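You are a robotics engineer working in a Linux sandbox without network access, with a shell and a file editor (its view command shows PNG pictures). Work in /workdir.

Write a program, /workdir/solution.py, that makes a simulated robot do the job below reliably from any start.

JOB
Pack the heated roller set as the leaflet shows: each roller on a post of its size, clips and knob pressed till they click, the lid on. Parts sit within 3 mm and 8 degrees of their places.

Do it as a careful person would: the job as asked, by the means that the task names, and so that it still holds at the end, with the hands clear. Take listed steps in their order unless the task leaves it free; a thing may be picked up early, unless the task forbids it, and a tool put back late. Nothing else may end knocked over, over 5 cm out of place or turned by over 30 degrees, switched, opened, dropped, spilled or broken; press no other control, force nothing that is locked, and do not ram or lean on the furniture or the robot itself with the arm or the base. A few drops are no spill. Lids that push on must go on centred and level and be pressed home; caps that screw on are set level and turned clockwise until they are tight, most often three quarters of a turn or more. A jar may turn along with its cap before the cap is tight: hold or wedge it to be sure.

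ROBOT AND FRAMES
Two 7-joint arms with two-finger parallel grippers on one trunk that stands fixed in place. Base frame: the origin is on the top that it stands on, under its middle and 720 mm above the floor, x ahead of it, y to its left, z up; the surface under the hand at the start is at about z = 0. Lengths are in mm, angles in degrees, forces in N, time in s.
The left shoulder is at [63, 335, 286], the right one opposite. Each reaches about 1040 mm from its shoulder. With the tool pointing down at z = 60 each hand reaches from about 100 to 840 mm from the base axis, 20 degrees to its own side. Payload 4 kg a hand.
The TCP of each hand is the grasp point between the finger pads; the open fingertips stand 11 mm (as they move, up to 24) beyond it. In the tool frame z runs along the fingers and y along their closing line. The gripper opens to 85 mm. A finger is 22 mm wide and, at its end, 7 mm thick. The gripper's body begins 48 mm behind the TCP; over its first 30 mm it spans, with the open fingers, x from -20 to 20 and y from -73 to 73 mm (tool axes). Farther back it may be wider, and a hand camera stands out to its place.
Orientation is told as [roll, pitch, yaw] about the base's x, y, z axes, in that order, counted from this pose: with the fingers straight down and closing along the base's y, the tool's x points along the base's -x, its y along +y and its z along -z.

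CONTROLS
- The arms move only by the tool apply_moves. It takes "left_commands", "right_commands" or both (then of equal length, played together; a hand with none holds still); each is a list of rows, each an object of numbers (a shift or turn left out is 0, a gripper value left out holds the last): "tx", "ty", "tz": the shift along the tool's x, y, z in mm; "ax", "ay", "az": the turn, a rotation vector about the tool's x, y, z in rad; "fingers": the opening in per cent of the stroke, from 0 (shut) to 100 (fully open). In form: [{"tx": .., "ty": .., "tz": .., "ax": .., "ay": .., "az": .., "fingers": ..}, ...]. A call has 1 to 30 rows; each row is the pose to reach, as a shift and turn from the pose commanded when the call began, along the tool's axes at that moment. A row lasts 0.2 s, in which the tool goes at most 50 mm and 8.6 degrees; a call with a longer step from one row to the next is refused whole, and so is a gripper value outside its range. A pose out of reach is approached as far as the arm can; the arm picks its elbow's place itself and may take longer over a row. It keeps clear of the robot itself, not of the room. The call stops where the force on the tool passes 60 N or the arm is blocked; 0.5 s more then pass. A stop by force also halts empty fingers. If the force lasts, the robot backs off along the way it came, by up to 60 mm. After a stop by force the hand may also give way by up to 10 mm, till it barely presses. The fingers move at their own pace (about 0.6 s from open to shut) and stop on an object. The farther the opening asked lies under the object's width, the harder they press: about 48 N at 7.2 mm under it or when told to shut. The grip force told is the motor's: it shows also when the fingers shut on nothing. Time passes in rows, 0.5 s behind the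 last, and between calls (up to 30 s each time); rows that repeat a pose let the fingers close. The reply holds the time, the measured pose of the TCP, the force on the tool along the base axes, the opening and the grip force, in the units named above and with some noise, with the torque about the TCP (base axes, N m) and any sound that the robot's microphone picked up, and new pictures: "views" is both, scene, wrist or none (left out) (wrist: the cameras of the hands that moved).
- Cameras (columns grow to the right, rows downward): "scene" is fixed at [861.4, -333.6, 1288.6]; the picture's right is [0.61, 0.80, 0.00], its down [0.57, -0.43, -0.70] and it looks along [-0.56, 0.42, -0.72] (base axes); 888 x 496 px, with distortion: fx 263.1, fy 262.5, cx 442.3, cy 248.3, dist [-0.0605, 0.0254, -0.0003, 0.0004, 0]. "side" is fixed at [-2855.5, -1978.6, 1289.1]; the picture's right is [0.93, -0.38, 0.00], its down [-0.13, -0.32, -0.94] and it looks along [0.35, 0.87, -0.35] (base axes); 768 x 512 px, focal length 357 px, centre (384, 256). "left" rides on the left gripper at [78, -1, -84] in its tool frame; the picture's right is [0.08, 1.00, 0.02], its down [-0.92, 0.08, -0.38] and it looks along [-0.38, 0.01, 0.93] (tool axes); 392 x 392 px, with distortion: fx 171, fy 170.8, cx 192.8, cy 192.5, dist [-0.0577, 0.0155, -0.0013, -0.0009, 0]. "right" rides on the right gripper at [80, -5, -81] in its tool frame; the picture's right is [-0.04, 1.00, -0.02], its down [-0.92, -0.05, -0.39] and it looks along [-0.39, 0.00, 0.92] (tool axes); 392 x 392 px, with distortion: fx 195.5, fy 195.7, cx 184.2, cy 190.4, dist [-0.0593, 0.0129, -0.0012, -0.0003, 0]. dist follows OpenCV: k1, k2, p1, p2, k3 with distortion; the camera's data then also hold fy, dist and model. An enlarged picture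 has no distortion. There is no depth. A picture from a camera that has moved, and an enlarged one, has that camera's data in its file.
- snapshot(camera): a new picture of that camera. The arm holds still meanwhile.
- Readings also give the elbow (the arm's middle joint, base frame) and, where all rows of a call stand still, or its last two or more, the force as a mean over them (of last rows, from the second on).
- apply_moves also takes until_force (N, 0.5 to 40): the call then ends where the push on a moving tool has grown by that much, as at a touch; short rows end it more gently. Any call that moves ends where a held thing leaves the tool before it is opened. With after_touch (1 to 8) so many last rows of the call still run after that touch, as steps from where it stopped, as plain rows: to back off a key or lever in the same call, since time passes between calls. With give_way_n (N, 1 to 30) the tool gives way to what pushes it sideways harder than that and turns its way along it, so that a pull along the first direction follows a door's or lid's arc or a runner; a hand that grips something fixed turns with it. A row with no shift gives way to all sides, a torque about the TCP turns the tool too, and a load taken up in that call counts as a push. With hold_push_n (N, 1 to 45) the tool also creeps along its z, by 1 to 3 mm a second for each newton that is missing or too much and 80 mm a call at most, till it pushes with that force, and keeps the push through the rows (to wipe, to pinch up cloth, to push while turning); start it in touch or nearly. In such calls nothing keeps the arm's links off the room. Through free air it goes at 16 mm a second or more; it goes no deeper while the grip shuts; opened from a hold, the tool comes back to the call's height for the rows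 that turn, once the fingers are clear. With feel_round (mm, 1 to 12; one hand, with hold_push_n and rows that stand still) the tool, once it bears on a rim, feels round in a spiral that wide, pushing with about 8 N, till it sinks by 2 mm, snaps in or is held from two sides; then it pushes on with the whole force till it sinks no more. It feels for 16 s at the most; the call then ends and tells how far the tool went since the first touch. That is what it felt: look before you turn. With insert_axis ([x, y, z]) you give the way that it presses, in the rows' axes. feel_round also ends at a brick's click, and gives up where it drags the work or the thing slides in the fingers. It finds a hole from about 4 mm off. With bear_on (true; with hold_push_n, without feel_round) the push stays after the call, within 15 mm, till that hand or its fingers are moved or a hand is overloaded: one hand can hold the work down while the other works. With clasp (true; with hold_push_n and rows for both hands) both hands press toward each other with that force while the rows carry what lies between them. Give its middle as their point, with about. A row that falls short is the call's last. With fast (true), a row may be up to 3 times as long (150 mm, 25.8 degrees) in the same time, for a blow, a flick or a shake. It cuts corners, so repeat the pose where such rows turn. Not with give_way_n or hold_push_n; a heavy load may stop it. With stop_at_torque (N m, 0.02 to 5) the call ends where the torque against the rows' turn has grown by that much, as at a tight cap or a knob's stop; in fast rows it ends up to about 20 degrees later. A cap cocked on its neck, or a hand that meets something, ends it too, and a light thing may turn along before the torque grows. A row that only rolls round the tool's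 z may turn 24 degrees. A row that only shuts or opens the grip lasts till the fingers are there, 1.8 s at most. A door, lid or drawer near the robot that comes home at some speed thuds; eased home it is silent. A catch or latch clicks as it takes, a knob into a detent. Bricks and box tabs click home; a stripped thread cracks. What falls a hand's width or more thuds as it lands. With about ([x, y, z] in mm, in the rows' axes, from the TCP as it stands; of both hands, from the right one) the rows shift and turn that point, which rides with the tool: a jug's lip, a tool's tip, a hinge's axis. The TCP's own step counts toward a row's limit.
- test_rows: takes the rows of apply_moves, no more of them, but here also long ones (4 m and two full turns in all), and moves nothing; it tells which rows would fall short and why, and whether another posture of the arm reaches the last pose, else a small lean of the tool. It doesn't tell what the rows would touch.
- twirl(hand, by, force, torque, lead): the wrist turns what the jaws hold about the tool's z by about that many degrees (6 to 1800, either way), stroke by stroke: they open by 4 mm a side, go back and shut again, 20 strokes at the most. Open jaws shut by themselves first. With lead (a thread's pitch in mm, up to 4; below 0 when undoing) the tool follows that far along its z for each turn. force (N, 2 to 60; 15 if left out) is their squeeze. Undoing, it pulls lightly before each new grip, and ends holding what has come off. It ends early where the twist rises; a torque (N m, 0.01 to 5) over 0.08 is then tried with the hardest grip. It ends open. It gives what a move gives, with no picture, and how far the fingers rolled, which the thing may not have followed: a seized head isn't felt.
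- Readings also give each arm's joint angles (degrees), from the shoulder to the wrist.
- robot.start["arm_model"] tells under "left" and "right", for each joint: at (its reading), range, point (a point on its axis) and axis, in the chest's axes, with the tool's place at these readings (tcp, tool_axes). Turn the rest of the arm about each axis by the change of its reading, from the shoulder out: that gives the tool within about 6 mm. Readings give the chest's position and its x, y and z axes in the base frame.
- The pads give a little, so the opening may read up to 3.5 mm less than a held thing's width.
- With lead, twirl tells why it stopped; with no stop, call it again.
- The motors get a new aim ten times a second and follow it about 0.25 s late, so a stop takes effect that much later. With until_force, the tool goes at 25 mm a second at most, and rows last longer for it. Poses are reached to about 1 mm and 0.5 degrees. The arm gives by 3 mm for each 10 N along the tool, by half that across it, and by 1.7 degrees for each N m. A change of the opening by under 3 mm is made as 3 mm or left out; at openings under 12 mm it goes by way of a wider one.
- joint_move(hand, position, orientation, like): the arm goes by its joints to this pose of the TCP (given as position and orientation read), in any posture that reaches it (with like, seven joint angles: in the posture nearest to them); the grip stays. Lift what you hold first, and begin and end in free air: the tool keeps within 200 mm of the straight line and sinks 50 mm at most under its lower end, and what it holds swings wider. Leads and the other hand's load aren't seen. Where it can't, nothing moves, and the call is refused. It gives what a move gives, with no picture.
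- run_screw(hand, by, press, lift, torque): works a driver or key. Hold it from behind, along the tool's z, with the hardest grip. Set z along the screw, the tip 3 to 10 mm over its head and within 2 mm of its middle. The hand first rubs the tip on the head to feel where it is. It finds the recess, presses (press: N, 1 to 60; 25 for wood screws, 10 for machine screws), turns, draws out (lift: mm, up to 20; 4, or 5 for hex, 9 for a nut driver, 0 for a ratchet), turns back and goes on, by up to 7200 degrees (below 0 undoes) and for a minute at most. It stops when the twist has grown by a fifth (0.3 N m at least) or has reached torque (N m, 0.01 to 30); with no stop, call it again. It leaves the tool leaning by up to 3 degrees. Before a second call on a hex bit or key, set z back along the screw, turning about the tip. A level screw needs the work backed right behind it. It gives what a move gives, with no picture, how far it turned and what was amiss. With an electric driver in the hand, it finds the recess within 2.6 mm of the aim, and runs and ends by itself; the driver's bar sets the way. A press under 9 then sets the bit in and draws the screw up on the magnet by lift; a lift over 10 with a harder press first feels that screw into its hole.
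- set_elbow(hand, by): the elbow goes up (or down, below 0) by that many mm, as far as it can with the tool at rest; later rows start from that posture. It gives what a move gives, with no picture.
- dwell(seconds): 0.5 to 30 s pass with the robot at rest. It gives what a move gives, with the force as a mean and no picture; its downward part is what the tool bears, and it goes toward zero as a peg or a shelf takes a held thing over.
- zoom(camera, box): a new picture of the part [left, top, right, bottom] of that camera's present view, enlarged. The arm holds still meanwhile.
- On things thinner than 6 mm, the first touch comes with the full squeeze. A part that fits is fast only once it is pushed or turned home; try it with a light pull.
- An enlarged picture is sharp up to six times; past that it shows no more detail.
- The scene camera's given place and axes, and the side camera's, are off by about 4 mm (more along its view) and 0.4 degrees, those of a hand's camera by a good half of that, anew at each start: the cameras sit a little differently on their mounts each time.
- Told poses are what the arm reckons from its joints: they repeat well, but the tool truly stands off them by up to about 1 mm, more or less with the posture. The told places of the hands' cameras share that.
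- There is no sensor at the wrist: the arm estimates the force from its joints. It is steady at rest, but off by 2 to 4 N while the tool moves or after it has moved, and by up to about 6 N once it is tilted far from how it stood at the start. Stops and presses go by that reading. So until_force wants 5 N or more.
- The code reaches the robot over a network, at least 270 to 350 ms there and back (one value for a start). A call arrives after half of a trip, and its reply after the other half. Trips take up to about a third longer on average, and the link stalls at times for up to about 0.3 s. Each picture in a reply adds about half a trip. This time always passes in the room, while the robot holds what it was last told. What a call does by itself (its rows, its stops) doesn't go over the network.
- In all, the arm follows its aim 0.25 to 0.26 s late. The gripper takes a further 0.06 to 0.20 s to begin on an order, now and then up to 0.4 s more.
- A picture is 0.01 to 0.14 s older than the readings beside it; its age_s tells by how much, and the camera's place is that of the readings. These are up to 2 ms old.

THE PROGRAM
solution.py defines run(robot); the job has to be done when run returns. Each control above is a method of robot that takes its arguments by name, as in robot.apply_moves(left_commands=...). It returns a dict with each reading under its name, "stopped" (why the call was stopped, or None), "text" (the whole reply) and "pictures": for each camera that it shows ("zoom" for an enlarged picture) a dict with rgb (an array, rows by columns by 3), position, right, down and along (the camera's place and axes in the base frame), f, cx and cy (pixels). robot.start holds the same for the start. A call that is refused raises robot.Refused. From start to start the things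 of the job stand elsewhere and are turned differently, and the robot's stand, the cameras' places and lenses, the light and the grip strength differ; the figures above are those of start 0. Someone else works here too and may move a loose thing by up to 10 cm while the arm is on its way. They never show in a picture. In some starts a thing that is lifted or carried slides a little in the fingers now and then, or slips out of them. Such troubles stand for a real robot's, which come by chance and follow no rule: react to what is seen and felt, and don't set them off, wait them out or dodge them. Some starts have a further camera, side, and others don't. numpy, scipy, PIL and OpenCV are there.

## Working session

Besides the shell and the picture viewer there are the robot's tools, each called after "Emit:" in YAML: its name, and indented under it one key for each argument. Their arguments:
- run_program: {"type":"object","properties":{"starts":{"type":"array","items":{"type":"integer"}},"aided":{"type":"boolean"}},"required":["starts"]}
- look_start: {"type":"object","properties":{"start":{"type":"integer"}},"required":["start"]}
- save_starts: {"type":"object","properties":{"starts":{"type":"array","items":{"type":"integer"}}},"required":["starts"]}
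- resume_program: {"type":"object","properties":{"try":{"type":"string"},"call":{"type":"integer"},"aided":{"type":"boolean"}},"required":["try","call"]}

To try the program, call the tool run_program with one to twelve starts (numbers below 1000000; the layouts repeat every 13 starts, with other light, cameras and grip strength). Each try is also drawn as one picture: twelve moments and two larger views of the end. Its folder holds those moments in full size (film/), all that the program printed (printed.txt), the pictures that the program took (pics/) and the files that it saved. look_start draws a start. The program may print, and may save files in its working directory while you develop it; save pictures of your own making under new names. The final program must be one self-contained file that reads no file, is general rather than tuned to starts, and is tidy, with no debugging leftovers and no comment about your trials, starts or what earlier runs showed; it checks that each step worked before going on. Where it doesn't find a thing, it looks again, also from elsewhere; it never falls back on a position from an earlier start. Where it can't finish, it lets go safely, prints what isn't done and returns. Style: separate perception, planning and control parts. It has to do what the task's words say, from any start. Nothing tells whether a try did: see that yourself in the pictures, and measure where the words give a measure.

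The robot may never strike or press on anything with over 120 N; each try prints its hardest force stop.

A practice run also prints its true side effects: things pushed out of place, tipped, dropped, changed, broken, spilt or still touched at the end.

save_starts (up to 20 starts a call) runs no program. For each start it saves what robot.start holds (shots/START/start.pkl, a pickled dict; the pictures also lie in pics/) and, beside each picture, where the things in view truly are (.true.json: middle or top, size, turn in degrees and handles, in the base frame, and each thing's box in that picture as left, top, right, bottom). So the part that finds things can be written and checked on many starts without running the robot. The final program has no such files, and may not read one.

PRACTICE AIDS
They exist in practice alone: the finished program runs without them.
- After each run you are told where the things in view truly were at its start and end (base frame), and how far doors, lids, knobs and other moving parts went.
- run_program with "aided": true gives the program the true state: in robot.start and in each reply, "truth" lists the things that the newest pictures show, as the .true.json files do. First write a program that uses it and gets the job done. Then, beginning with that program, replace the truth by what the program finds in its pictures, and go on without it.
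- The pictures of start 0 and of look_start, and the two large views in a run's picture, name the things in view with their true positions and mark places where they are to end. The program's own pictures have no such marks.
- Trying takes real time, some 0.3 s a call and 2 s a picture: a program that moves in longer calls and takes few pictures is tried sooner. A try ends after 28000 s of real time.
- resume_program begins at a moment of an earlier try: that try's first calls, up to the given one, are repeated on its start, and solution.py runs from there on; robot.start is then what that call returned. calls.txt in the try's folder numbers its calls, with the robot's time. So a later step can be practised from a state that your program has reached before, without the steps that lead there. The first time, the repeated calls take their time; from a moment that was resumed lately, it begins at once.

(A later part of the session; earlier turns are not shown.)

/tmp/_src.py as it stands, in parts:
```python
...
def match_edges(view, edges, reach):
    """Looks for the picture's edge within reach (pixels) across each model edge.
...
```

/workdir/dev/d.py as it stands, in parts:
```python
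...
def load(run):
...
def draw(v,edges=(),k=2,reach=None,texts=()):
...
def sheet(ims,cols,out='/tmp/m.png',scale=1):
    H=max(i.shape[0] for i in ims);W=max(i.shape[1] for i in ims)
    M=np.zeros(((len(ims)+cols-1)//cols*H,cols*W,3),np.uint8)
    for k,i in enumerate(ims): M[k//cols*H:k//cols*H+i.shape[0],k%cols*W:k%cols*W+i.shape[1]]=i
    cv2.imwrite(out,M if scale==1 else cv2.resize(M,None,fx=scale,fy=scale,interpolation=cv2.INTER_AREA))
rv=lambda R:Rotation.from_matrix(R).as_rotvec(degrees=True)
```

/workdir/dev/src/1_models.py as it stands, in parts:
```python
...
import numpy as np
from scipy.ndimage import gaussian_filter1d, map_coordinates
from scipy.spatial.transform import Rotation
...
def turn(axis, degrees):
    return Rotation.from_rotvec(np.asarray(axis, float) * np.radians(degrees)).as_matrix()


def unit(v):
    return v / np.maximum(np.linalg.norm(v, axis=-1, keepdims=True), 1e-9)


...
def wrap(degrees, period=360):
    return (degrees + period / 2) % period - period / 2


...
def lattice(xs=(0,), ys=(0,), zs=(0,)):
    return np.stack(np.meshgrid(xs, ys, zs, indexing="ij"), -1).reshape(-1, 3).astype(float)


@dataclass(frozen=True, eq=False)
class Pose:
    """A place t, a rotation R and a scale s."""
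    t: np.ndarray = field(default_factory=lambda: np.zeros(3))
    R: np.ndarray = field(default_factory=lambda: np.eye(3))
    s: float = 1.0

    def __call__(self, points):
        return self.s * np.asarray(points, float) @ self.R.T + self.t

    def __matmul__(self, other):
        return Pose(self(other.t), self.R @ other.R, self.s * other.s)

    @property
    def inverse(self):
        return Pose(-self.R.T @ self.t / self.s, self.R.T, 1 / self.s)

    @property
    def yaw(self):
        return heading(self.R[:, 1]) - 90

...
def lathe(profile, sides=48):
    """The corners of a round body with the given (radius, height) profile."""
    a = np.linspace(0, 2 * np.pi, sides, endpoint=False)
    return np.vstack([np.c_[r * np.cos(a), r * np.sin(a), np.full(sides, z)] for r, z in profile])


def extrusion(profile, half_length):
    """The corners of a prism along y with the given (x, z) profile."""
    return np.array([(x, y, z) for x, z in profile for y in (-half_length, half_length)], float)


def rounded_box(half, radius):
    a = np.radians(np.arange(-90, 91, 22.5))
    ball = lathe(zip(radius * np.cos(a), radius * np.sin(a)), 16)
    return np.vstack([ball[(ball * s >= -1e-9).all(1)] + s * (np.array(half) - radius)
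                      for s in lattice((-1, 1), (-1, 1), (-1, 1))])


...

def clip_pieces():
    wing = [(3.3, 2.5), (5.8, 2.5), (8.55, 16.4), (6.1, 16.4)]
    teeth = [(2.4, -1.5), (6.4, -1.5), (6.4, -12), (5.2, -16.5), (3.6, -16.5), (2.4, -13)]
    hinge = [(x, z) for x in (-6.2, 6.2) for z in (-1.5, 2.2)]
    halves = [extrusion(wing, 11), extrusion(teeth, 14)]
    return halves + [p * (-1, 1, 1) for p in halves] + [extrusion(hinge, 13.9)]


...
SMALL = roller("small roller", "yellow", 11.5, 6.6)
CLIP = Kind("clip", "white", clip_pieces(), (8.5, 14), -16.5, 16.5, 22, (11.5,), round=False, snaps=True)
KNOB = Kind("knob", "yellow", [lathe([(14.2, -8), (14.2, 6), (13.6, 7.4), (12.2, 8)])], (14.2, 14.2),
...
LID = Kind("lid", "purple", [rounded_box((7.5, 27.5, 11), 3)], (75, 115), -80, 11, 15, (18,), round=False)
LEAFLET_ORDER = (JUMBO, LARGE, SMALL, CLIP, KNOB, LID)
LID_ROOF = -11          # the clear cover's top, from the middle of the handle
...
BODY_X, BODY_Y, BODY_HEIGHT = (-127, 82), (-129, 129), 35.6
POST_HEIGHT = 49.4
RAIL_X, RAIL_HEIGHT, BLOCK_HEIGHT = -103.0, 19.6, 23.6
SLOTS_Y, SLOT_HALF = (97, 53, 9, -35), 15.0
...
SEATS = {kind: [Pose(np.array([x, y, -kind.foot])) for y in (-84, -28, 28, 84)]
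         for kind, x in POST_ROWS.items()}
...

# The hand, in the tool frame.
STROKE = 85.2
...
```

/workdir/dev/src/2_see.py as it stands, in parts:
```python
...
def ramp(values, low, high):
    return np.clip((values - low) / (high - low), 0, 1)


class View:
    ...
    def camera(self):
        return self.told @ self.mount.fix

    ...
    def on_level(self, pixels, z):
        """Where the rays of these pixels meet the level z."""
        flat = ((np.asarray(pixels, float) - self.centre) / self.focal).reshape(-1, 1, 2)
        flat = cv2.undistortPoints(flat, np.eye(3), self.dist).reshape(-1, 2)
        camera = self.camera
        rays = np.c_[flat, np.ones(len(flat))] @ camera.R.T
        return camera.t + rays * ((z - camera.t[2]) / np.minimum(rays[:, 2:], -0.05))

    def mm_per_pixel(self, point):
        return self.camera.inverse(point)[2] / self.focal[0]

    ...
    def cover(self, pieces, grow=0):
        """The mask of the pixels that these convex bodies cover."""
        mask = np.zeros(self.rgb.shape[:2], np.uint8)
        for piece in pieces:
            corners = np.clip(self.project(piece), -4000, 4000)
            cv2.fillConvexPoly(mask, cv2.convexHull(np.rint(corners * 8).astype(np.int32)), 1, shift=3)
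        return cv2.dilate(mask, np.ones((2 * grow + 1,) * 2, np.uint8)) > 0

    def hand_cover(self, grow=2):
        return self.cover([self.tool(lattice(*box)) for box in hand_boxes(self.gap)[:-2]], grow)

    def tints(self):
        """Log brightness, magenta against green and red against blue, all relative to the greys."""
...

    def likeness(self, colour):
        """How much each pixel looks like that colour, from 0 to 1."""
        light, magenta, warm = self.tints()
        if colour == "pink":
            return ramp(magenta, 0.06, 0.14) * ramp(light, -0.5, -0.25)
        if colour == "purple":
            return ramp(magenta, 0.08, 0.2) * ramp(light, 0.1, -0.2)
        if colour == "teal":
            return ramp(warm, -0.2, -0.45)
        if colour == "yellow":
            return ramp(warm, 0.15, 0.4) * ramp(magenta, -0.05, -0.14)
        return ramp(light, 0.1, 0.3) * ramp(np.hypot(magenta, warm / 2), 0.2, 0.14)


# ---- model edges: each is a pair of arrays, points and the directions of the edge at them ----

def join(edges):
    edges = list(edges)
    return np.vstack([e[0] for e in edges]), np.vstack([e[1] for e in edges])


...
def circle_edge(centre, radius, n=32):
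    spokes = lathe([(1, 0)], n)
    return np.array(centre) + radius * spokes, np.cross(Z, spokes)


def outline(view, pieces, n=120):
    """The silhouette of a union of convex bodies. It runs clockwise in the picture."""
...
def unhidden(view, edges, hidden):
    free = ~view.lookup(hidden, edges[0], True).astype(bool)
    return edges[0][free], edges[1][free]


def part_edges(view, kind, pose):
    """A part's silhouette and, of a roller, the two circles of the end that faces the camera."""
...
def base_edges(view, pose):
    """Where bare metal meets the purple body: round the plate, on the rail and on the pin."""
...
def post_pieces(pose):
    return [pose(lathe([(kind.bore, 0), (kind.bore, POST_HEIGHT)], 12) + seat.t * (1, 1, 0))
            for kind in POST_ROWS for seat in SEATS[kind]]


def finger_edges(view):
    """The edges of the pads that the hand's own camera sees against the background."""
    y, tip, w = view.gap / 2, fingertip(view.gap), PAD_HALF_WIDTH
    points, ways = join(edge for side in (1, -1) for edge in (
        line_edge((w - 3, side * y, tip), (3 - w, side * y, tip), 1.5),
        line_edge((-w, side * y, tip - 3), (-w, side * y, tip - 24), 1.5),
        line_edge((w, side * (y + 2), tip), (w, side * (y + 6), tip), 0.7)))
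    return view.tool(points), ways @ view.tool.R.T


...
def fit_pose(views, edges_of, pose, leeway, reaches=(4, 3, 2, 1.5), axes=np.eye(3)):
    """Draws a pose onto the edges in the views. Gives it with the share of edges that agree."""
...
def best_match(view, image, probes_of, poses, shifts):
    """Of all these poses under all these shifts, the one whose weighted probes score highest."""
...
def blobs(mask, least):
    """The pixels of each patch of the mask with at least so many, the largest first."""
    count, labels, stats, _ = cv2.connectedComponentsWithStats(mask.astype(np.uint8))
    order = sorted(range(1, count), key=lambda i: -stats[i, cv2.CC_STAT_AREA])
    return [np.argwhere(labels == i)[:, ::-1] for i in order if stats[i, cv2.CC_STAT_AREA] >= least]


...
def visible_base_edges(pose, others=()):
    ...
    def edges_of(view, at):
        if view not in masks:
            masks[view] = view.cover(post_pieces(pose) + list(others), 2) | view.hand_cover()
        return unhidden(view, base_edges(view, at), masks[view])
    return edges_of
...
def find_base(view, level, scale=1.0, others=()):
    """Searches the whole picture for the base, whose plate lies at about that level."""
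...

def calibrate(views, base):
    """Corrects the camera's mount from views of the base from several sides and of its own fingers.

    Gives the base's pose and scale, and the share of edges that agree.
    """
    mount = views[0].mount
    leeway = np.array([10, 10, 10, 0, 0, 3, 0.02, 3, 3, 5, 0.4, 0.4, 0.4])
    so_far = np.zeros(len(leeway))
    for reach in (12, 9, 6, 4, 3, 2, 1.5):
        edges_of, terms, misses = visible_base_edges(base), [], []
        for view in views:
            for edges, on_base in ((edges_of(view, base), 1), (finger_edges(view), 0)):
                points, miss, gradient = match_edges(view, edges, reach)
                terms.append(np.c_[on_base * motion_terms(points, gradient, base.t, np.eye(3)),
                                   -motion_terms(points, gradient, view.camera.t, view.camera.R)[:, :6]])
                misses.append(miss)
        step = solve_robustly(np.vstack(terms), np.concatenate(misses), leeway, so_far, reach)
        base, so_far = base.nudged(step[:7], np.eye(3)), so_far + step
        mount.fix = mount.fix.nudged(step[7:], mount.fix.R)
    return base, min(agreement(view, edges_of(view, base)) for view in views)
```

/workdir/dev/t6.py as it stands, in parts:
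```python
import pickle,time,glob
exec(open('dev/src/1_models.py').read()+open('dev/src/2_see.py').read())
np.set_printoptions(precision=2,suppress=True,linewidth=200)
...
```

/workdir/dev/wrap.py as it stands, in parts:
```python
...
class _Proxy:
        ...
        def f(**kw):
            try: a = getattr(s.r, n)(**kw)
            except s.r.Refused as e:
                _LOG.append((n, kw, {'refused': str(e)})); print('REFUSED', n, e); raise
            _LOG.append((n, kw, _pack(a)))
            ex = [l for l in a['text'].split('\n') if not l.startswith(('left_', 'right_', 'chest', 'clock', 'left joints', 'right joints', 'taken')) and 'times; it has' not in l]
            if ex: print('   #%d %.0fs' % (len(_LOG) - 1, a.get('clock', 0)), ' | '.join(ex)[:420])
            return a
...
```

View /tmp/m.png

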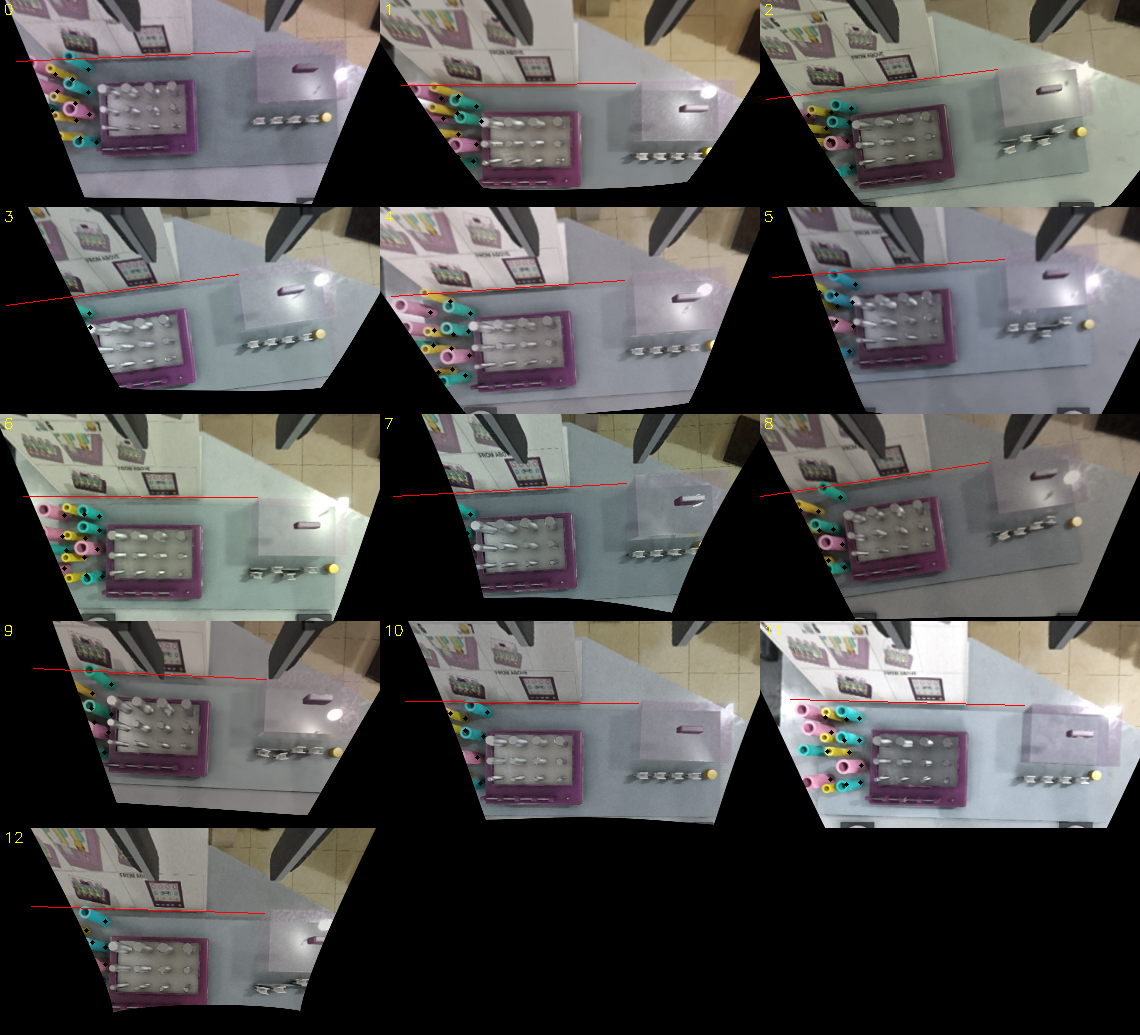

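```bash
cd /workdir && python - <<'EOF'
import re
p='dev/src/1_models.py';s=open(p).read()
a=s.index('@dataclass(frozen=True, eq=False)\nclass Kind');b=s.index('def clip_pieces')
s=s[:a]+'''UPRIGHT, ON_SIDE, ON_END, OVERTURNED = np.eye(3), turn(Y, 90), turn(X, 90), turn(Y, 180)


@dataclass(frozen=True, eq=False)
class Kind:
    """A kind of part. Its frame is at the middle of what is seen of it, z up, y along it."""
    name: str
    colour: str
    pieces: list            # convex bodies that make its outline in a picture
    half: tuple             # half its footprint as it stands
    foot: float             # heights of its ends
    top: float
    depths: tuple           # how far under its top the fingertips go, the best first
    rests: tuple            # the ways in which it can lie
    jaws: tuple = ()        # the axes along which the fingers may shut on it, the best first; none if round
    bore: float = 0.0
    snaps: bool = False     # has to be pressed till it clicks

    def rest_height(self, R):
        return -self.foot if R[2, 2] > 0.9 else -(np.vstack(self.pieces) @ R[2]).min()


def roller(name, colour, radius, bore):
    return Kind(name, colour, [lathe([(radius, -30), (radius, 30)])], (radius, radius), -30, 30,
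                (24, 15), (UPRIGHT, ON_SIDE), bore=bore)


'''+s[b:]
a=s.index('CLIP = Kind');b=s.index('LEAFLET_ORDER')
s=s[:a]+'''CLIP = Kind("clip", "white", clip_pieces(), (8.5, 14), -16.5, 16.5, (11, 8.5),
            (UPRIGHT, turn(Y, 86), ON_END, OVERTURNED), jaws=(Y, X), snaps=True)
KNOB = Kind("knob", "yellow", [lathe([(14.2, -8), (14.2, 6), (13.6, 7.4), (12.2, 8)])], (14.2, 14.2), -8, 8,
            (12.5, 10), (UPRIGHT, ON_SIDE), snaps=True)
LID = Kind("lid", "purple", [rounded_box((7.5, 27.5, 11), 3)], (75, 115), -80, 11, (18,), (UPRIGHT,), jaws=(X,))
'''+s[b:]
s=s.replace("POST_HEIGHT = 49.4\n","POST_HEIGHT, POST_TAPER = 49.4, 2.3\n")
s=s.replace("# The hand, in the tool frame.",'''
@dataclass(frozen=True, eq=False)
class Part:
    kind: Kind
    pose: Pose

    @property
    def pieces(self):
        return [self.pose(piece) for piece in self.kind.pieces]

    @property
    def corners(self):
        return np.vstack(self.pieces)

    @property
    def upright(self):
        return self.pose.tilt < 20


# The hand, in the tool frame.''')
open(p,'w').write(s)

p='dev/src/2_see.py';s=open(p).read()
a=s.index('    def likeness');b=s.index('# ---- model edges')
s=s[:a]+'''    def likeness(self, colour, mm_per_pixel=2.0):
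        """How much each pixel looks like that colour, from 0 to 1. White is what outshines its surroundings."""
        light, magenta, warm = self.tints()
        if colour == "pink":
            return ramp(magenta, 0.06, 0.14) * ramp(light, -0.5, -0.25)
        if colour == "purple":
            return ramp(magenta, 0.08, 0.2) * ramp(light, 0.1, -0.2)
        if colour == "teal":
            return ramp(warm, -0.2, -0.45)
        if colour == "yellow":
            return ramp(warm, 0.15, 0.4) * ramp(magenta, -0.05, -0.14)
        coarse = cv2.resize(light, None, fx=mm_per_pixel / 4, fy=mm_per_pixel / 4, interpolation=cv2.INTER_AREA)
        around = cv2.resize(median_filter(coarse, 17), light.shape[::-1])
        return ramp(light - around, 0.04, 0.16) * ramp(np.hypot(magenta, warm / 2), 0.2, 0.14)


'''+s[b:]
s=s.replace('''def finger_edges(view):''','''def post_edges(pose):
    """The rims of the posts' tops."""
    return join(circle_edge(pose(seat.t * (1, 1, 0) + POST_HEIGHT * Z), pose.s * (kind.bore - POST_TAPER), 16)
                for kind in POST_ROWS for seat in SEATS[kind])


def finger_edges(view):''')
s=s.replace('''            masks[view] = view.cover(post_pieces(pose) + list(others), 2) | view.hand_cover()
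        return unhidden(view, base_edges(view, at), masks[view])''','''            hidden = view.cover(others, 2) | view.hand_cover()
            masks[view] = hidden, hidden | view.cover(post_pieces(pose), 2)
        return join([unhidden(view, post_edges(at), masks[view][0]),
                     unhidden(view, base_edges(view, at), masks[view][1])])''')
a=s.index('def calibrate');
s=s[:a]+'''def calibrate(views, base, scale_leeway):
    """Corrects the camera's mount from views of the base from several sides and of its own fingers.

    Gives the base's pose and scale, and the share of edges that agree.
    """
    mount = views[0].mount
    mount.fix = Pose()
    leeway = np.array([10, 10, 10, 0, 0, 3, scale_leeway, 3, 3, 5, 0.4, 0.4, 0.4])
'''+s[s.index('    so_far = np.zeros(len(leeway))'):]
open(p,'w').write(s)
p='dev/src/1_models.py';s=open(p).read()
s=s.replace("gaussian_filter1d, map_coordinates","gaussian_filter1d, map_coordinates, median_filter")
open(p,'w').write(s)
EOF
cat > dev/src/3_parts.py <<'EOF'


# ---- the loose parts ----

def contour_probes(view, kind, pose):
    """Points within a part's silhouette, with weights that add up to 1, and just outside it, to -0.5."""
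    points, ways = outline(view, [pose(p) for p in kind.pieces], 40)
    outward = unit(np.cross(ways, points - view.camera.t))
    rim = max(1.5, 1.3 * view.mm_per_pixel(pose.t))
    rings = [points - rim * outward, 0.55 * points + 0.45 * pose.t, points + 1.3 * rim * outward]
    return np.vstack(rings), np.repeat([0.75, 0.25, -0.5], len(points)) / len(points)


def fit_part(views, part, leeway, slack, others=(), axes=np.eye(3)):
    """Draws a part that is placed to within slack onto its edges. Gives it with the share that agree."""
    hidden = {view: view.hand_cover() | view.cover(others, 1) for view in views}
    widest = max(2.0, slack / views[-1].mm_per_pixel(part.pose.t))
    pose, quality = fit_pose(views, lambda view, at: unhidden(view, part_edges(view, part.kind, at), hidden[view]),
                             part.pose, leeway, np.geomspace(widest, max(1.5, widest / 6), 4), axes)
    return Part(part.kind, pose), quality


def match_blob(view, image, pixels, kinds, level, scale):
    """The part, resting on that level, that best explains these pixels; with its colour and edge scores."""
    found = []
    for kind in kinds:
        for rest in kind.rests:
            places = view.on_level(pixels, level + scale * kind.rest_height(rest))
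            places = np.unique(np.rint(places / (3, 3, 0.01)), axis=0) * (3, 3, 0.01)
            middle = places.mean(0)
            turns = bool(kind.jaws) or rest is not UPRIGHT
            poses = [Pose(middle, turn(Z, a) @ rest, scale) for a in range(0, 180, 15 if turns else 180)]
            pose, score = best_match(view, image, lambda at: contour_probes(view, kind, at), poses, places - middle)
            if score > 0.35:
                part, quality = fit_part([view], Part(kind, pose), (3, 3, 1, 0, 0, 8 * turns), 3.5)
                found.append((score + quality + 0.15 * (rest is UPRIGHT), part, score, quality))
    return max(found, key=lambda f: f[0])[1:] if found else (None, 0.0, 0.0)


def find_parts(view, colour, level, scale, hidden):
    """The parts of this colour that rest on that level, outside the hidden pixels."""
    kinds = [kind for kind in LEAFLET_ORDER if kind.colour == colour]
    coarseness = view.mm_per_pixel(view.on_level(view.size / 2, level)[0])
    image = view.likeness(colour, coarseness) * ~hidden
    least, parts = 130 / coarseness ** 2, []
    waiting = blobs(image > 0.5, least)[:14]
    while waiting:
        pixels = waiting.pop(0)
        if len(pixels) > 150 * least:
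            continue
        part, score, quality = match_blob(view, image, pixels, kinds, level, scale)
        if score > 0.45 and quality > 0.45:
            parts.append((part, score, quality))
            image = image * ~view.cover(part.pieces, 1)
            rest = np.zeros(image.shape, bool)
            rest[pixels[:, 1], pixels[:, 0]] = True
            waiting += blobs(rest & (image > 0.5), 2 * least)
    return parts
EOF
cat > dev/t9.py <<'EOF'
exec(open('/workdir/dev/d.py').read())
ims=[];iz=[]
for run in('007_start11','007_start2','007_start12'):
    L,V,M=load(run);T=L[0][2]['truth'];TC=np.array([t['centre'] for t in T]);print(run,TC[0,2]+5.6)
    for s,zs,sv in((4,(6,8,10),12),(15,(17,19,21),23)):
        b0=find_base(V[s],42);vs=[V[i] for i in zs]+[V[s]]
        for sl in(0.02,0):
            b,q=calibrate(vs,b0,sl)
            print(' ',b.t,round(b.yaw,2),round(b.s,4),round(q,2),vs[0].mount.fix.t,rv(vs[0].mount.fix.R))
        for i in ([sv] if sv==12 else [23,24,25,26,27]):
            v=V[i];E=[];t0=time.time()
            hid=v.hand_cover()|v.cover([b(lattice(BODY_X,BODY_Y,(-BODY_HEIGHT,0))),b(lattice((-110,60),(-110,120),(0,50))),b(extrusion([(165,-36),(310,220),(900,-36)],240)+(0,90,0))],2)
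            for c in (('pink','teal','yellow') if sv==12 else ('white','yellow','purple')):
                for p,sc,q in find_parts(v,c,b.t[2]-BODY_HEIGHT,1.0,hid):
                    j=np.linalg.norm((TC-p.pose.t)[:,:2],axis=1).argmin()
                    print('    ',i,p.kind.name,p.pose.t,p.pose.t-TC[j],'yaw %.1f tilt %.0f sc %.2f q %.2f'%(wrap(p.pose.yaw,180),p.pose.tilt,sc,q),T[j]['yaw'] if sv!=12 else '')
                    E.append(part_edges(v,p.kind,p.pose))
            print('   t',time.time()-t0)
            (ims if i==sv else iz).append(draw(v,E,1.3 if i==sv else 1))
sheet(ims,3);sheet(iz,4,'/tmp/m2.png')
EOF
python dev/t9.py
```

```text
007_start11 45.6
  [302.17 132.19  44.48] -1.42 1.0061 0.81 [-0.08  0.46 -4.24] [ 0.47  0.05 -0.19]
  [302.04 132.19  46.06] -1.52 1.0 0.81 [ 0.14  0.32 -4.14] [ 0.38 -0.02 -0.11]
     12 jumbo roller [431.84 424.05  40.48] [-0.16  0.05  0.48] yaw 0.0 tilt 0 sc 0.68 q 0.88 
     12 jumbo roller [244.6  410.22  40.16] [-0.4   0.22  0.16] yaw -0.0 tilt 0 sc 0.81 q 0.81 
     12 large roller [429.29 322.43  40.37] [0.29 0.43 0.37] yaw 0.0 tilt 0 sc 0.93 q 0.90 
     12 large roller [328.52 419.3   40.21] [-0.48  0.3   0.21] yaw 0.0 tilt 0 sc 0.97 q 0.89 
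     12 large roller [362.05 322.12  42.04] [0.05 0.12 2.04] yaw 0.0 tilt 0 sc 0.72 q 0.90 
     12 large roller [235.74 319.88  40.23] [-0.26 -0.12  0.23] yaw 0.0 tilt 0 sc 0.83 q 0.81 
     12 small roller [426.14 362.62  40.34] [0.14 0.62 0.34] yaw 0.0 tilt 0 sc 0.94 q 0.84 
     12 small roller [360.68 366.54  40.21] [-0.32  0.54  0.21] yaw -0.0 tilt 0 sc 0.86 q 0.86 
     12 small roller [325.36 353.91  40.59] [-0.64  0.91  0.59] yaw -0.0 tilt 0 sc 0.88 q 0.85 
     12 small roller [229.34 359.74  39.87] [ 0.34 -0.26 -0.13] yaw -0.0 tilt 0 sc 1.00 q 0.97 
   t 0.7081513404846191
  [302.7  132.59  46.92] -1.63 0.9982 0.77 [ 0.15 -1.52  2.23] [-0.05 -0.08 -0.11]
  [302.74 132.6   46.47] -1.62 1.0 0.78 [ 0.13 -1.48  2.21] [-0.02 -0.07 -0.12]
   t 0.10976386070251465
     24 lid [ 367.18 -276.73   91.26] [ 0.18  0.27 36.26] yaw -2.8 tilt 0 sc 0.64 q 0.65 87.0
   t 0.04795122146606445
     25 clip [ 252.18 -175.49   31.39] [ 0.18  0.51 -0.61] yaw -1.6 tilt 0 sc 0.85 q 0.94 -92.0
     25 clip [ 250.3  -224.7    29.41] [ 0.3   0.3  -2.59] yaw -1.7 tilt 0 sc 0.75 q 0.85 -92.0
   t 0.32425951957702637
     26 clip [ 250.6  -224.77   30.85] [ 0.6   0.23 -1.15] yaw -1.5 tilt 0 sc 0.97 q 0.94 -92.0
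     26 clip [ 248.86 -274.24   29.47] [-0.14 -0.24 -2.53] yaw -2.6 tilt 0 sc 0.73 q 0.82 -93.0
     26 clip [ 251.87 -175.6    30.36] [-0.13  0.4  -1.64] yaw -1.7 tilt 0 sc 0.71 q 0.93 -92.0
   t 0.49355435371398926
     27 clip [ 248.78 -274.46   29.43] [-0.22 -0.46 -2.57] yaw -2.3 tilt 0 sc 0.60 q 0.82 -93.0
     27 clip [ 250.38 -224.97   30.28] [ 0.38  0.03 -1.72] yaw -1.4 tilt 0 sc 0.92 q 0.92 -92.0
     27 clip [ 247.25 -324.18   28.76] [ -1.75 -50.18  -3.24] yaw -1.2 tilt 0 sc 0.63 q 0.80 -93.0
   t 0.4988417625427246
007_start2 40.6
  [307.94 184.41  41.09] 7.07 1.0043 0.79 [ 0.48 -2.55 -0.11] [ 0.03 -0.03 -0.11]
  [307.85 184.42  42.22] 7.07 1.0 0.78 [ 0.47 -2.67 -0.06] [-0.04 -0.02 -0.11]
     12 jumbo roller [373.51 475.24  35.88] [-0.49  0.24  0.88] yaw -0.0 tilt 0 sc 0.59 q 0.82 
     12 jumbo roller [216.82 439.49  35.64] [-0.18  0.49  0.64] yaw 0.0 tilt 0 sc 0.75 q 0.96 
     12 large roller [396.06 344.92  36.31] [ 0.06 -0.08  1.31] yaw 0.0 tilt 0 sc 1.00 q 0.90 
     12 large roller [352.73 352.85  36.67] [-0.27 -0.15  1.67] yaw 0.0 tilt 0 sc 0.73 q 0.88 
     12 large roller [217.96 345.37  36.37] [-0.04  0.37  1.37] yaw -0.0 tilt 0 sc 0.98 q 0.94 
     12 large roller [268.16 439.9   36.03] [ 0.16 -0.1   1.03] yaw 0.0 tilt 0 sc 0.95 q 0.93 
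     12 small roller [383.81 407.11  36.39] [-0.19  0.11  1.39] yaw 0.0 tilt 0 sc 0.96 q 0.84 
     12 small roller [335.14 421.8   36.76] [0.14 0.8  1.76] yaw 0.0 tilt 0 sc 0.81 q 0.95 
     12 small roller [298.97 413.4   36.06] [-0.03  0.4   1.06] yaw 0.0 tilt 0 sc 0.86 q 0.97 
     12 small roller [199.94 397.94  35.91] [-0.06 -0.06  0.91] yaw -0.0 tilt 0 sc 0.97 q 0.97 
   t 0.702542781829834
  [308.31 184.16  41.93] 6.86 1.0028 0.84 [0.18 1.99 0.09] [-0.33 -0.1   0.23]
  [308.27 184.14  42.61] 6.85 1.0 0.84 [0.23 1.92 0.12] [-0.37 -0.12  0.24]
     23 clip [ -27.78 -303.51   14.21] [-327.78  -87.51   -7.79] yaw 12.9 tilt 86 sc 0.85 q 0.77 103.0
     23 clip [36.29 20.1  23.16] [-241.71  142.1     1.16] yaw 17.9 tilt 180 sc 0.77 q 0.58 109.0
     23 clip [ 76.07 374.99  14.35] [-123.93  -23.01  -20.65] yaw -80.1 tilt 86 sc 0.70 q 0.60 42.0
     23 clip [ 307.5  -164.44   23.46] [-1.5  -0.44 -2.54] yaw 6.5 tilt 0 sc 0.95 q 0.95 97.0
     23 clip [ 334.18 -258.16   23.1 ] [ 34.18 -42.16   1.1 ] yaw 17.0 tilt 0 sc 0.84 q 0.81 103.0
     23 clip [ 299.27 -216.81   23.33] [-0.73 -0.81  1.33] yaw 11.5 tilt 0 sc 0.81 q 0.97 103.0
     23 clip [ 277.62 -121.83   23.4 ] [-0.38  0.17  1.4 ] yaw 20.6 tilt 0 sc 0.80 q 0.78 109.0
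     23 clip [-64.28  63.78  23.54] [-342.28  185.78    1.54] yaw -4.8 tilt 0 sc 0.51 q 0.50 109.0
     23 clip [ -32.11 -271.55   14.45] [-332.11  -55.55   -7.55] yaw 81.4 tilt 86 sc 0.65 q 0.46 103.0
     23 clip [ 19.17 -16.22  14.55] [-258.83  105.78   -7.45] yaw 69.2 tilt 86 sc 0.79 q 0.47 109.0
     23 knob [ 327.51 -330.48   14.52] [  27.51 -114.48   -7.48] yaw 0.0 tilt 0 sc 0.97 q 0.88 103.0
     23 lid [ 427.66 -197.48   87.25] [-0.34 -0.48 36.25] yaw 7.8 tilt 0 sc 0.68 q 0.96 98.0
   t 2.474052906036377
     24 lid [ 427.71 -196.78   87.85] [-0.29  0.22 36.85] yaw 7.7 tilt 0 sc 0.69 q 0.61 98.0
   t 0.056905269622802734
     25 clip [ 349.25 -141.28   23.48] [40.25 22.72 -2.52] yaw 7.7 tilt 0 sc 0.47 q 0.56 97.0
     25 clip [ 309.05 -163.87   26.18] [0.05 0.13 0.18] yaw 6.9 tilt 0 sc 0.87 q 0.95 97.0
     25 clip [ 278.33 -121.79   23.13] [0.33 0.21 1.13] yaw 19.0 tilt 0 sc 0.66 q 0.94 109.0
   t 0.7391300201416016
     26 clip [ 308.96 -163.96   26.08] [-0.04  0.04  0.08] yaw 6.8 tilt 0 sc 0.87 q 0.98 97.0
     26 clip [ 299.87 -216.25   23.34] [-0.13 -0.25  1.34] yaw 12.6 tilt 0 sc 0.64 q 0.90 103.0
     26 clip [ 278.34 -121.85   23.48] [0.34 0.15 1.48] yaw 19.0 tilt 0 sc 0.75 q 0.93 109.0
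   t 0.6495089530944824
     27 clip [ 308.93 -163.88   26.03] [-0.07  0.12  0.03] yaw 6.8 tilt 0 sc 0.87 q 0.96 97.0
     27 clip [ 334.54 -257.8    22.32] [ 34.54 -41.8    0.32] yaw 16.8 tilt 0 sc 0.67 q 0.82 103.0
     27 clip [ 299.87 -216.11   23.36] [-0.13 -0.11  1.36] yaw 12.6 tilt 0 sc 0.65 q 0.92 103.0
   t 0.5958900451660156
007_start12 42.6
  [303.6  131.85  42.08] -1.83 1.0044 0.79 [ 0.51  0.59 -0.91] [-0.05 -0.13  0.09]
  [303.52 131.86  43.23] -1.85 1.0 0.79 [ 0.53  0.45 -0.86] [-0.13 -0.14  0.11]
     12 jumbo roller [417.46 412.1   36.64] [ 0.46  0.1  -0.36] yaw 0.0 tilt 0 sc 0.69 q 0.81 
     12 jumbo roller [235.4  397.27  36.86] [ 0.4   0.27 -0.14] yaw 0.0 tilt 0 sc 0.67 q 0.92 
     12 large roller [440.63 303.29  37.1 ] [0.63 0.29 0.1 ] yaw 0.0 tilt 0 sc 0.80 q 0.92 
     12 large roller [302.36 402.03  37.6 ] [0.36 0.03 0.6 ] yaw -0.0 tilt 0 sc 0.99 q 0.92 
     12 large roller [363.05 303.72  38.44] [ 0.05 -0.28  1.44] yaw -0.0 tilt 0 sc 0.75 q 1.00 
     12 large roller [262.49 317.6   37.83] [ 0.49 -0.4   0.83] yaw -0.0 tilt 0 sc 0.97 q 0.93 
     12 small roller [412.58 360.92  37.72] [-0.42 -0.08  0.72] yaw -0.0 tilt 0 sc 0.84 q 0.93 
     12 knob [377.   347.8   14.71] [  1.     3.8  -22.29] yaw -0.0 tilt 0 sc 0.78 q 1.00 
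     12 small roller [314.72 345.18  37.04] [-0.28  0.18  0.04] yaw 0.0 tilt 0 sc 0.79 q 1.00 
     12 small roller [262.96 361.52  37.1 ] [-0.04  0.52  0.1 ] yaw -0.0 tilt 0 sc 0.92 q 0.92 
   t 0.7369508743286133
  [303.72 131.61  42.73] -1.85 1.0026 0.79 [ 0.55 -0.4   0.75] [ 0.03 -0.14  0.09]
  [303.68 131.6   43.4 ] -1.86 1.0 0.77 [ 0.59 -0.47  0.77] [-0.01 -0.15  0.1 ]
     23 clip [ 261.2  -267.92   24.46] [0.2  0.08 1.46] yaw 1.2 tilt 0 sc 0.98 q 0.85 93.0
     23 clip [ 243.69 -310.95   24.45] [-17.31 -42.95   1.45] yaw -2.6 tilt 180 sc 0.66 q 0.76 93.0
     23 knob [ 241.55 -384.31   15.01] [ -19.45 -116.31   -7.99] yaw 0.0 tilt 0 sc 0.97 q 0.91 93.0
     23 lid [ 363.79 -265.24   88.18] [-0.21 -0.24 36.18] yaw -1.8 tilt 0 sc 0.76 q 0.93 88.0
   t 0.6447188854217529
     24 lid [ 363.82 -265.04   88.32] [-0.18 -0.04 36.32] yaw -1.9 tilt 0 sc 0.76 q 0.62 88.0
   t 0.05594325065612793
     25 clip [ 239.2  -156.54   24.8 ] [ 0.2  -0.54  1.8 ] yaw -11.7 tilt 0 sc 0.70 q 0.95 78.0
   t 0.5601952075958252
     26 clip [ 241.81 -202.77   24.77] [0.81 0.23 1.77] yaw 3.6 tilt 0 sc 0.69 q 0.73 94.0
   t 0.6250441074371338
     27 clip [ 261.3  -267.7    23.32] [0.3  0.3  0.32] yaw 2.5 tilt 0 sc 0.88 q 0.93 93.0
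     27 clip [ 247.71 -309.89   26.29] [-13.29 -41.89   3.29] yaw -2.2 tilt 0 sc 0.67 q 0.79 93.0
   t 0.42139172554016113
```

View /tmp/m.png

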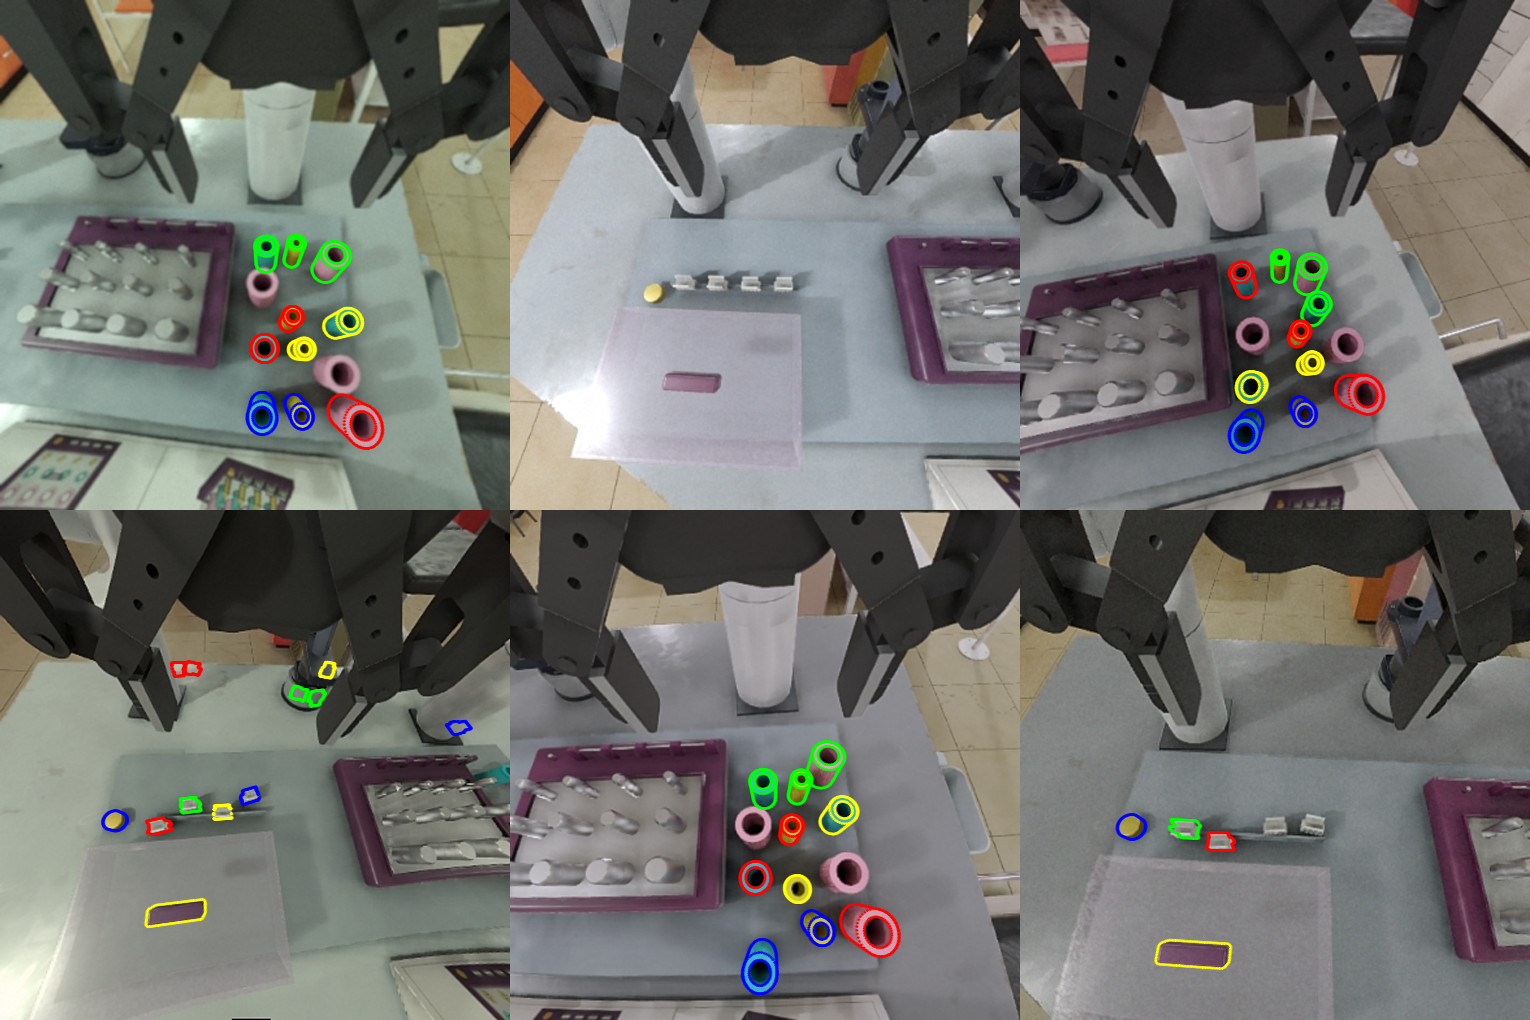

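View /tmp/m2.png

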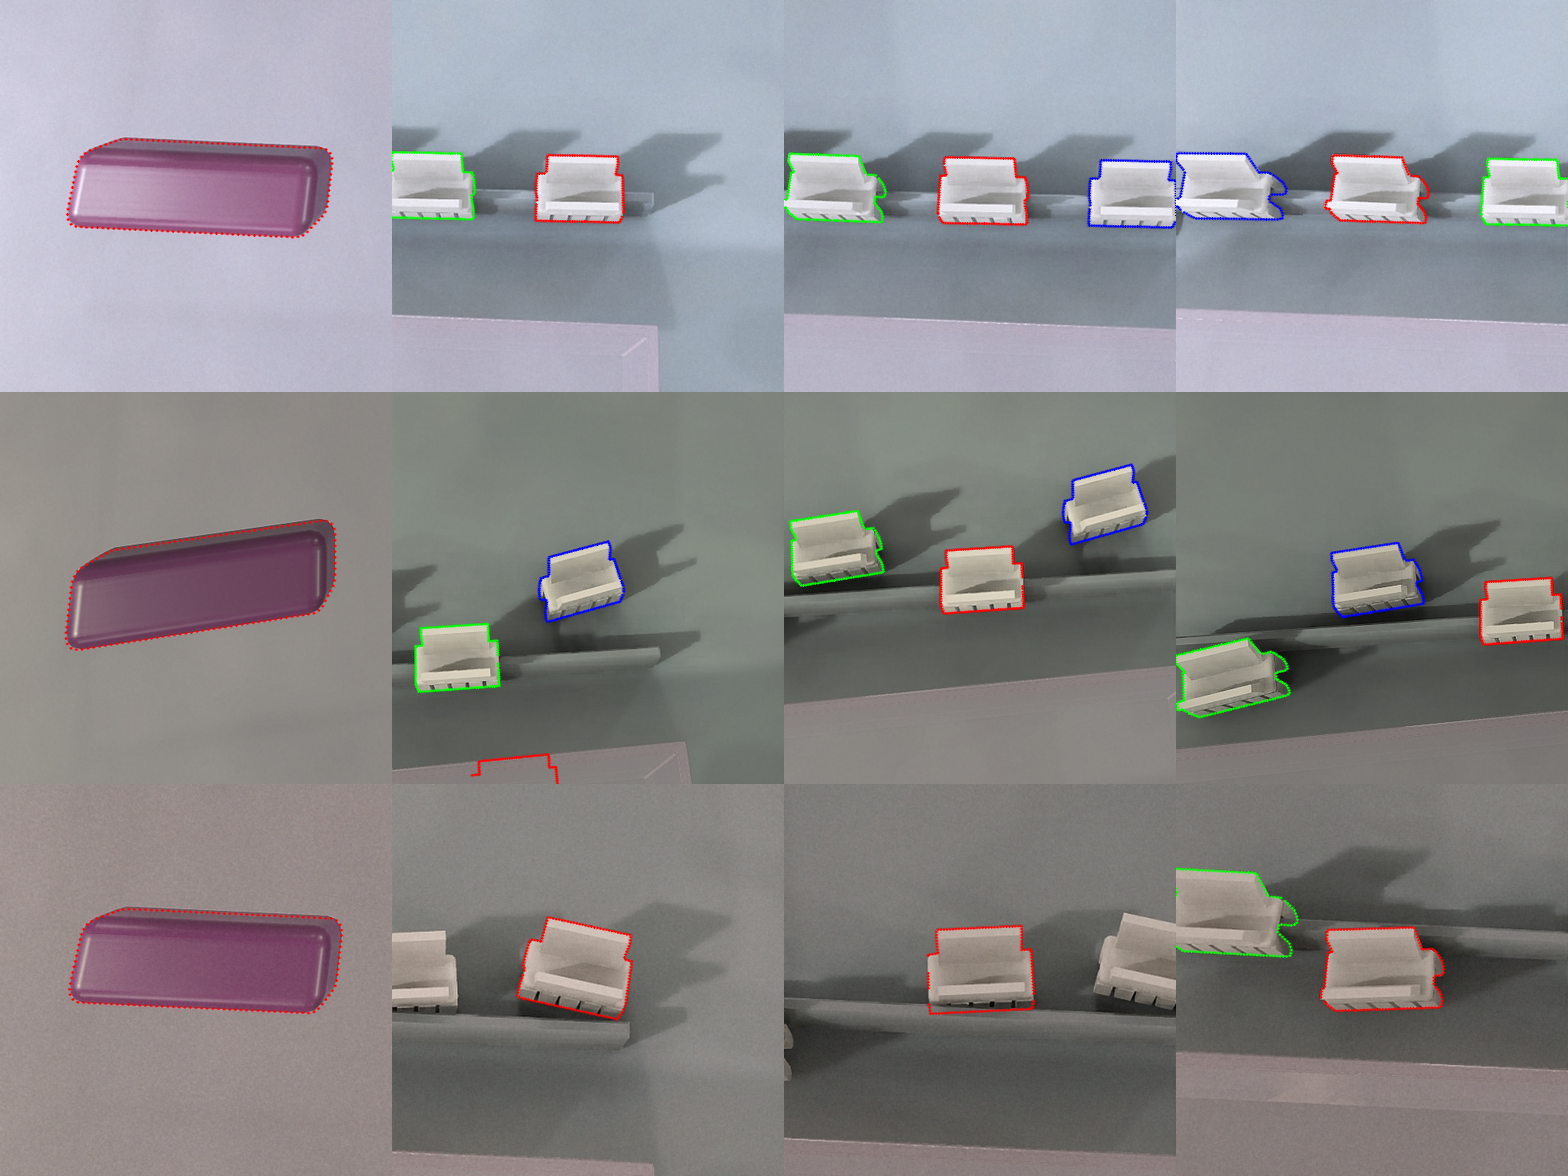

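```bash
cd /workdir && cat > dev/t10.py <<'EOF'
exec(open('/workdir/dev/d.py').read())
D=[]
for run in('007_start11','007_start2','007_start12'):
    L,V,M=load(run);T=L[0][2]['truth'];t=T[-4]
    b,q=calibrate([V[i] for i in(17,19,21,15)],find_base(V[15],42),0)
    D.append((V[24],Pose(np.array([*t['centre'][:2],b.t[2]-35.6+80]),turn(Z,t['yaw']-90))))
R=[]
for hx,hy,hz,r in product((7.0,7.25,7.5),(27,27.25,27.5),(10.5,11),(3,3.7,4.5)):
    k=replace(LID,pieces=[rounded_box((hx,hy,hz),r)]);e=[]
    for v,p in D:
        pp,q=fit_part([v],Part(k,p),(2,2,0,0,0,2),2)
        e.append(np.minimum(abs(match_edges(v,part_edges(v,k,pp.pose),3)[1]),2).mean())
    R.append((np.mean(e),hx,hy,hz,r))
for r in sorted(R)[:8]:print(r)
EOF
python dev/t10.py
```

```text
(np.float64(0.501587555287015), 7.0, 27.25, 11, 4.5)
(np.float64(0.553425246036356), 7.0, 27.5, 11, 4.5)
(np.float64(0.5861547671161769), 7.25, 27, 10.5, 3)
(np.float64(0.6058566519144435), 7.5, 27.25, 10.5, 3.7)
(np.float64(0.6123180729763197), 7.0, 27, 11, 4.5)
(np.float64(0.6168228596264821), 7.5, 27.5, 10.5, 3.7)
(np.float64(0.6210060598634675), 7.0, 27, 10.5, 3.7)
(np.float64(0.6252371193899081), 7.0, 27.25, 10.5, 3.7)
```

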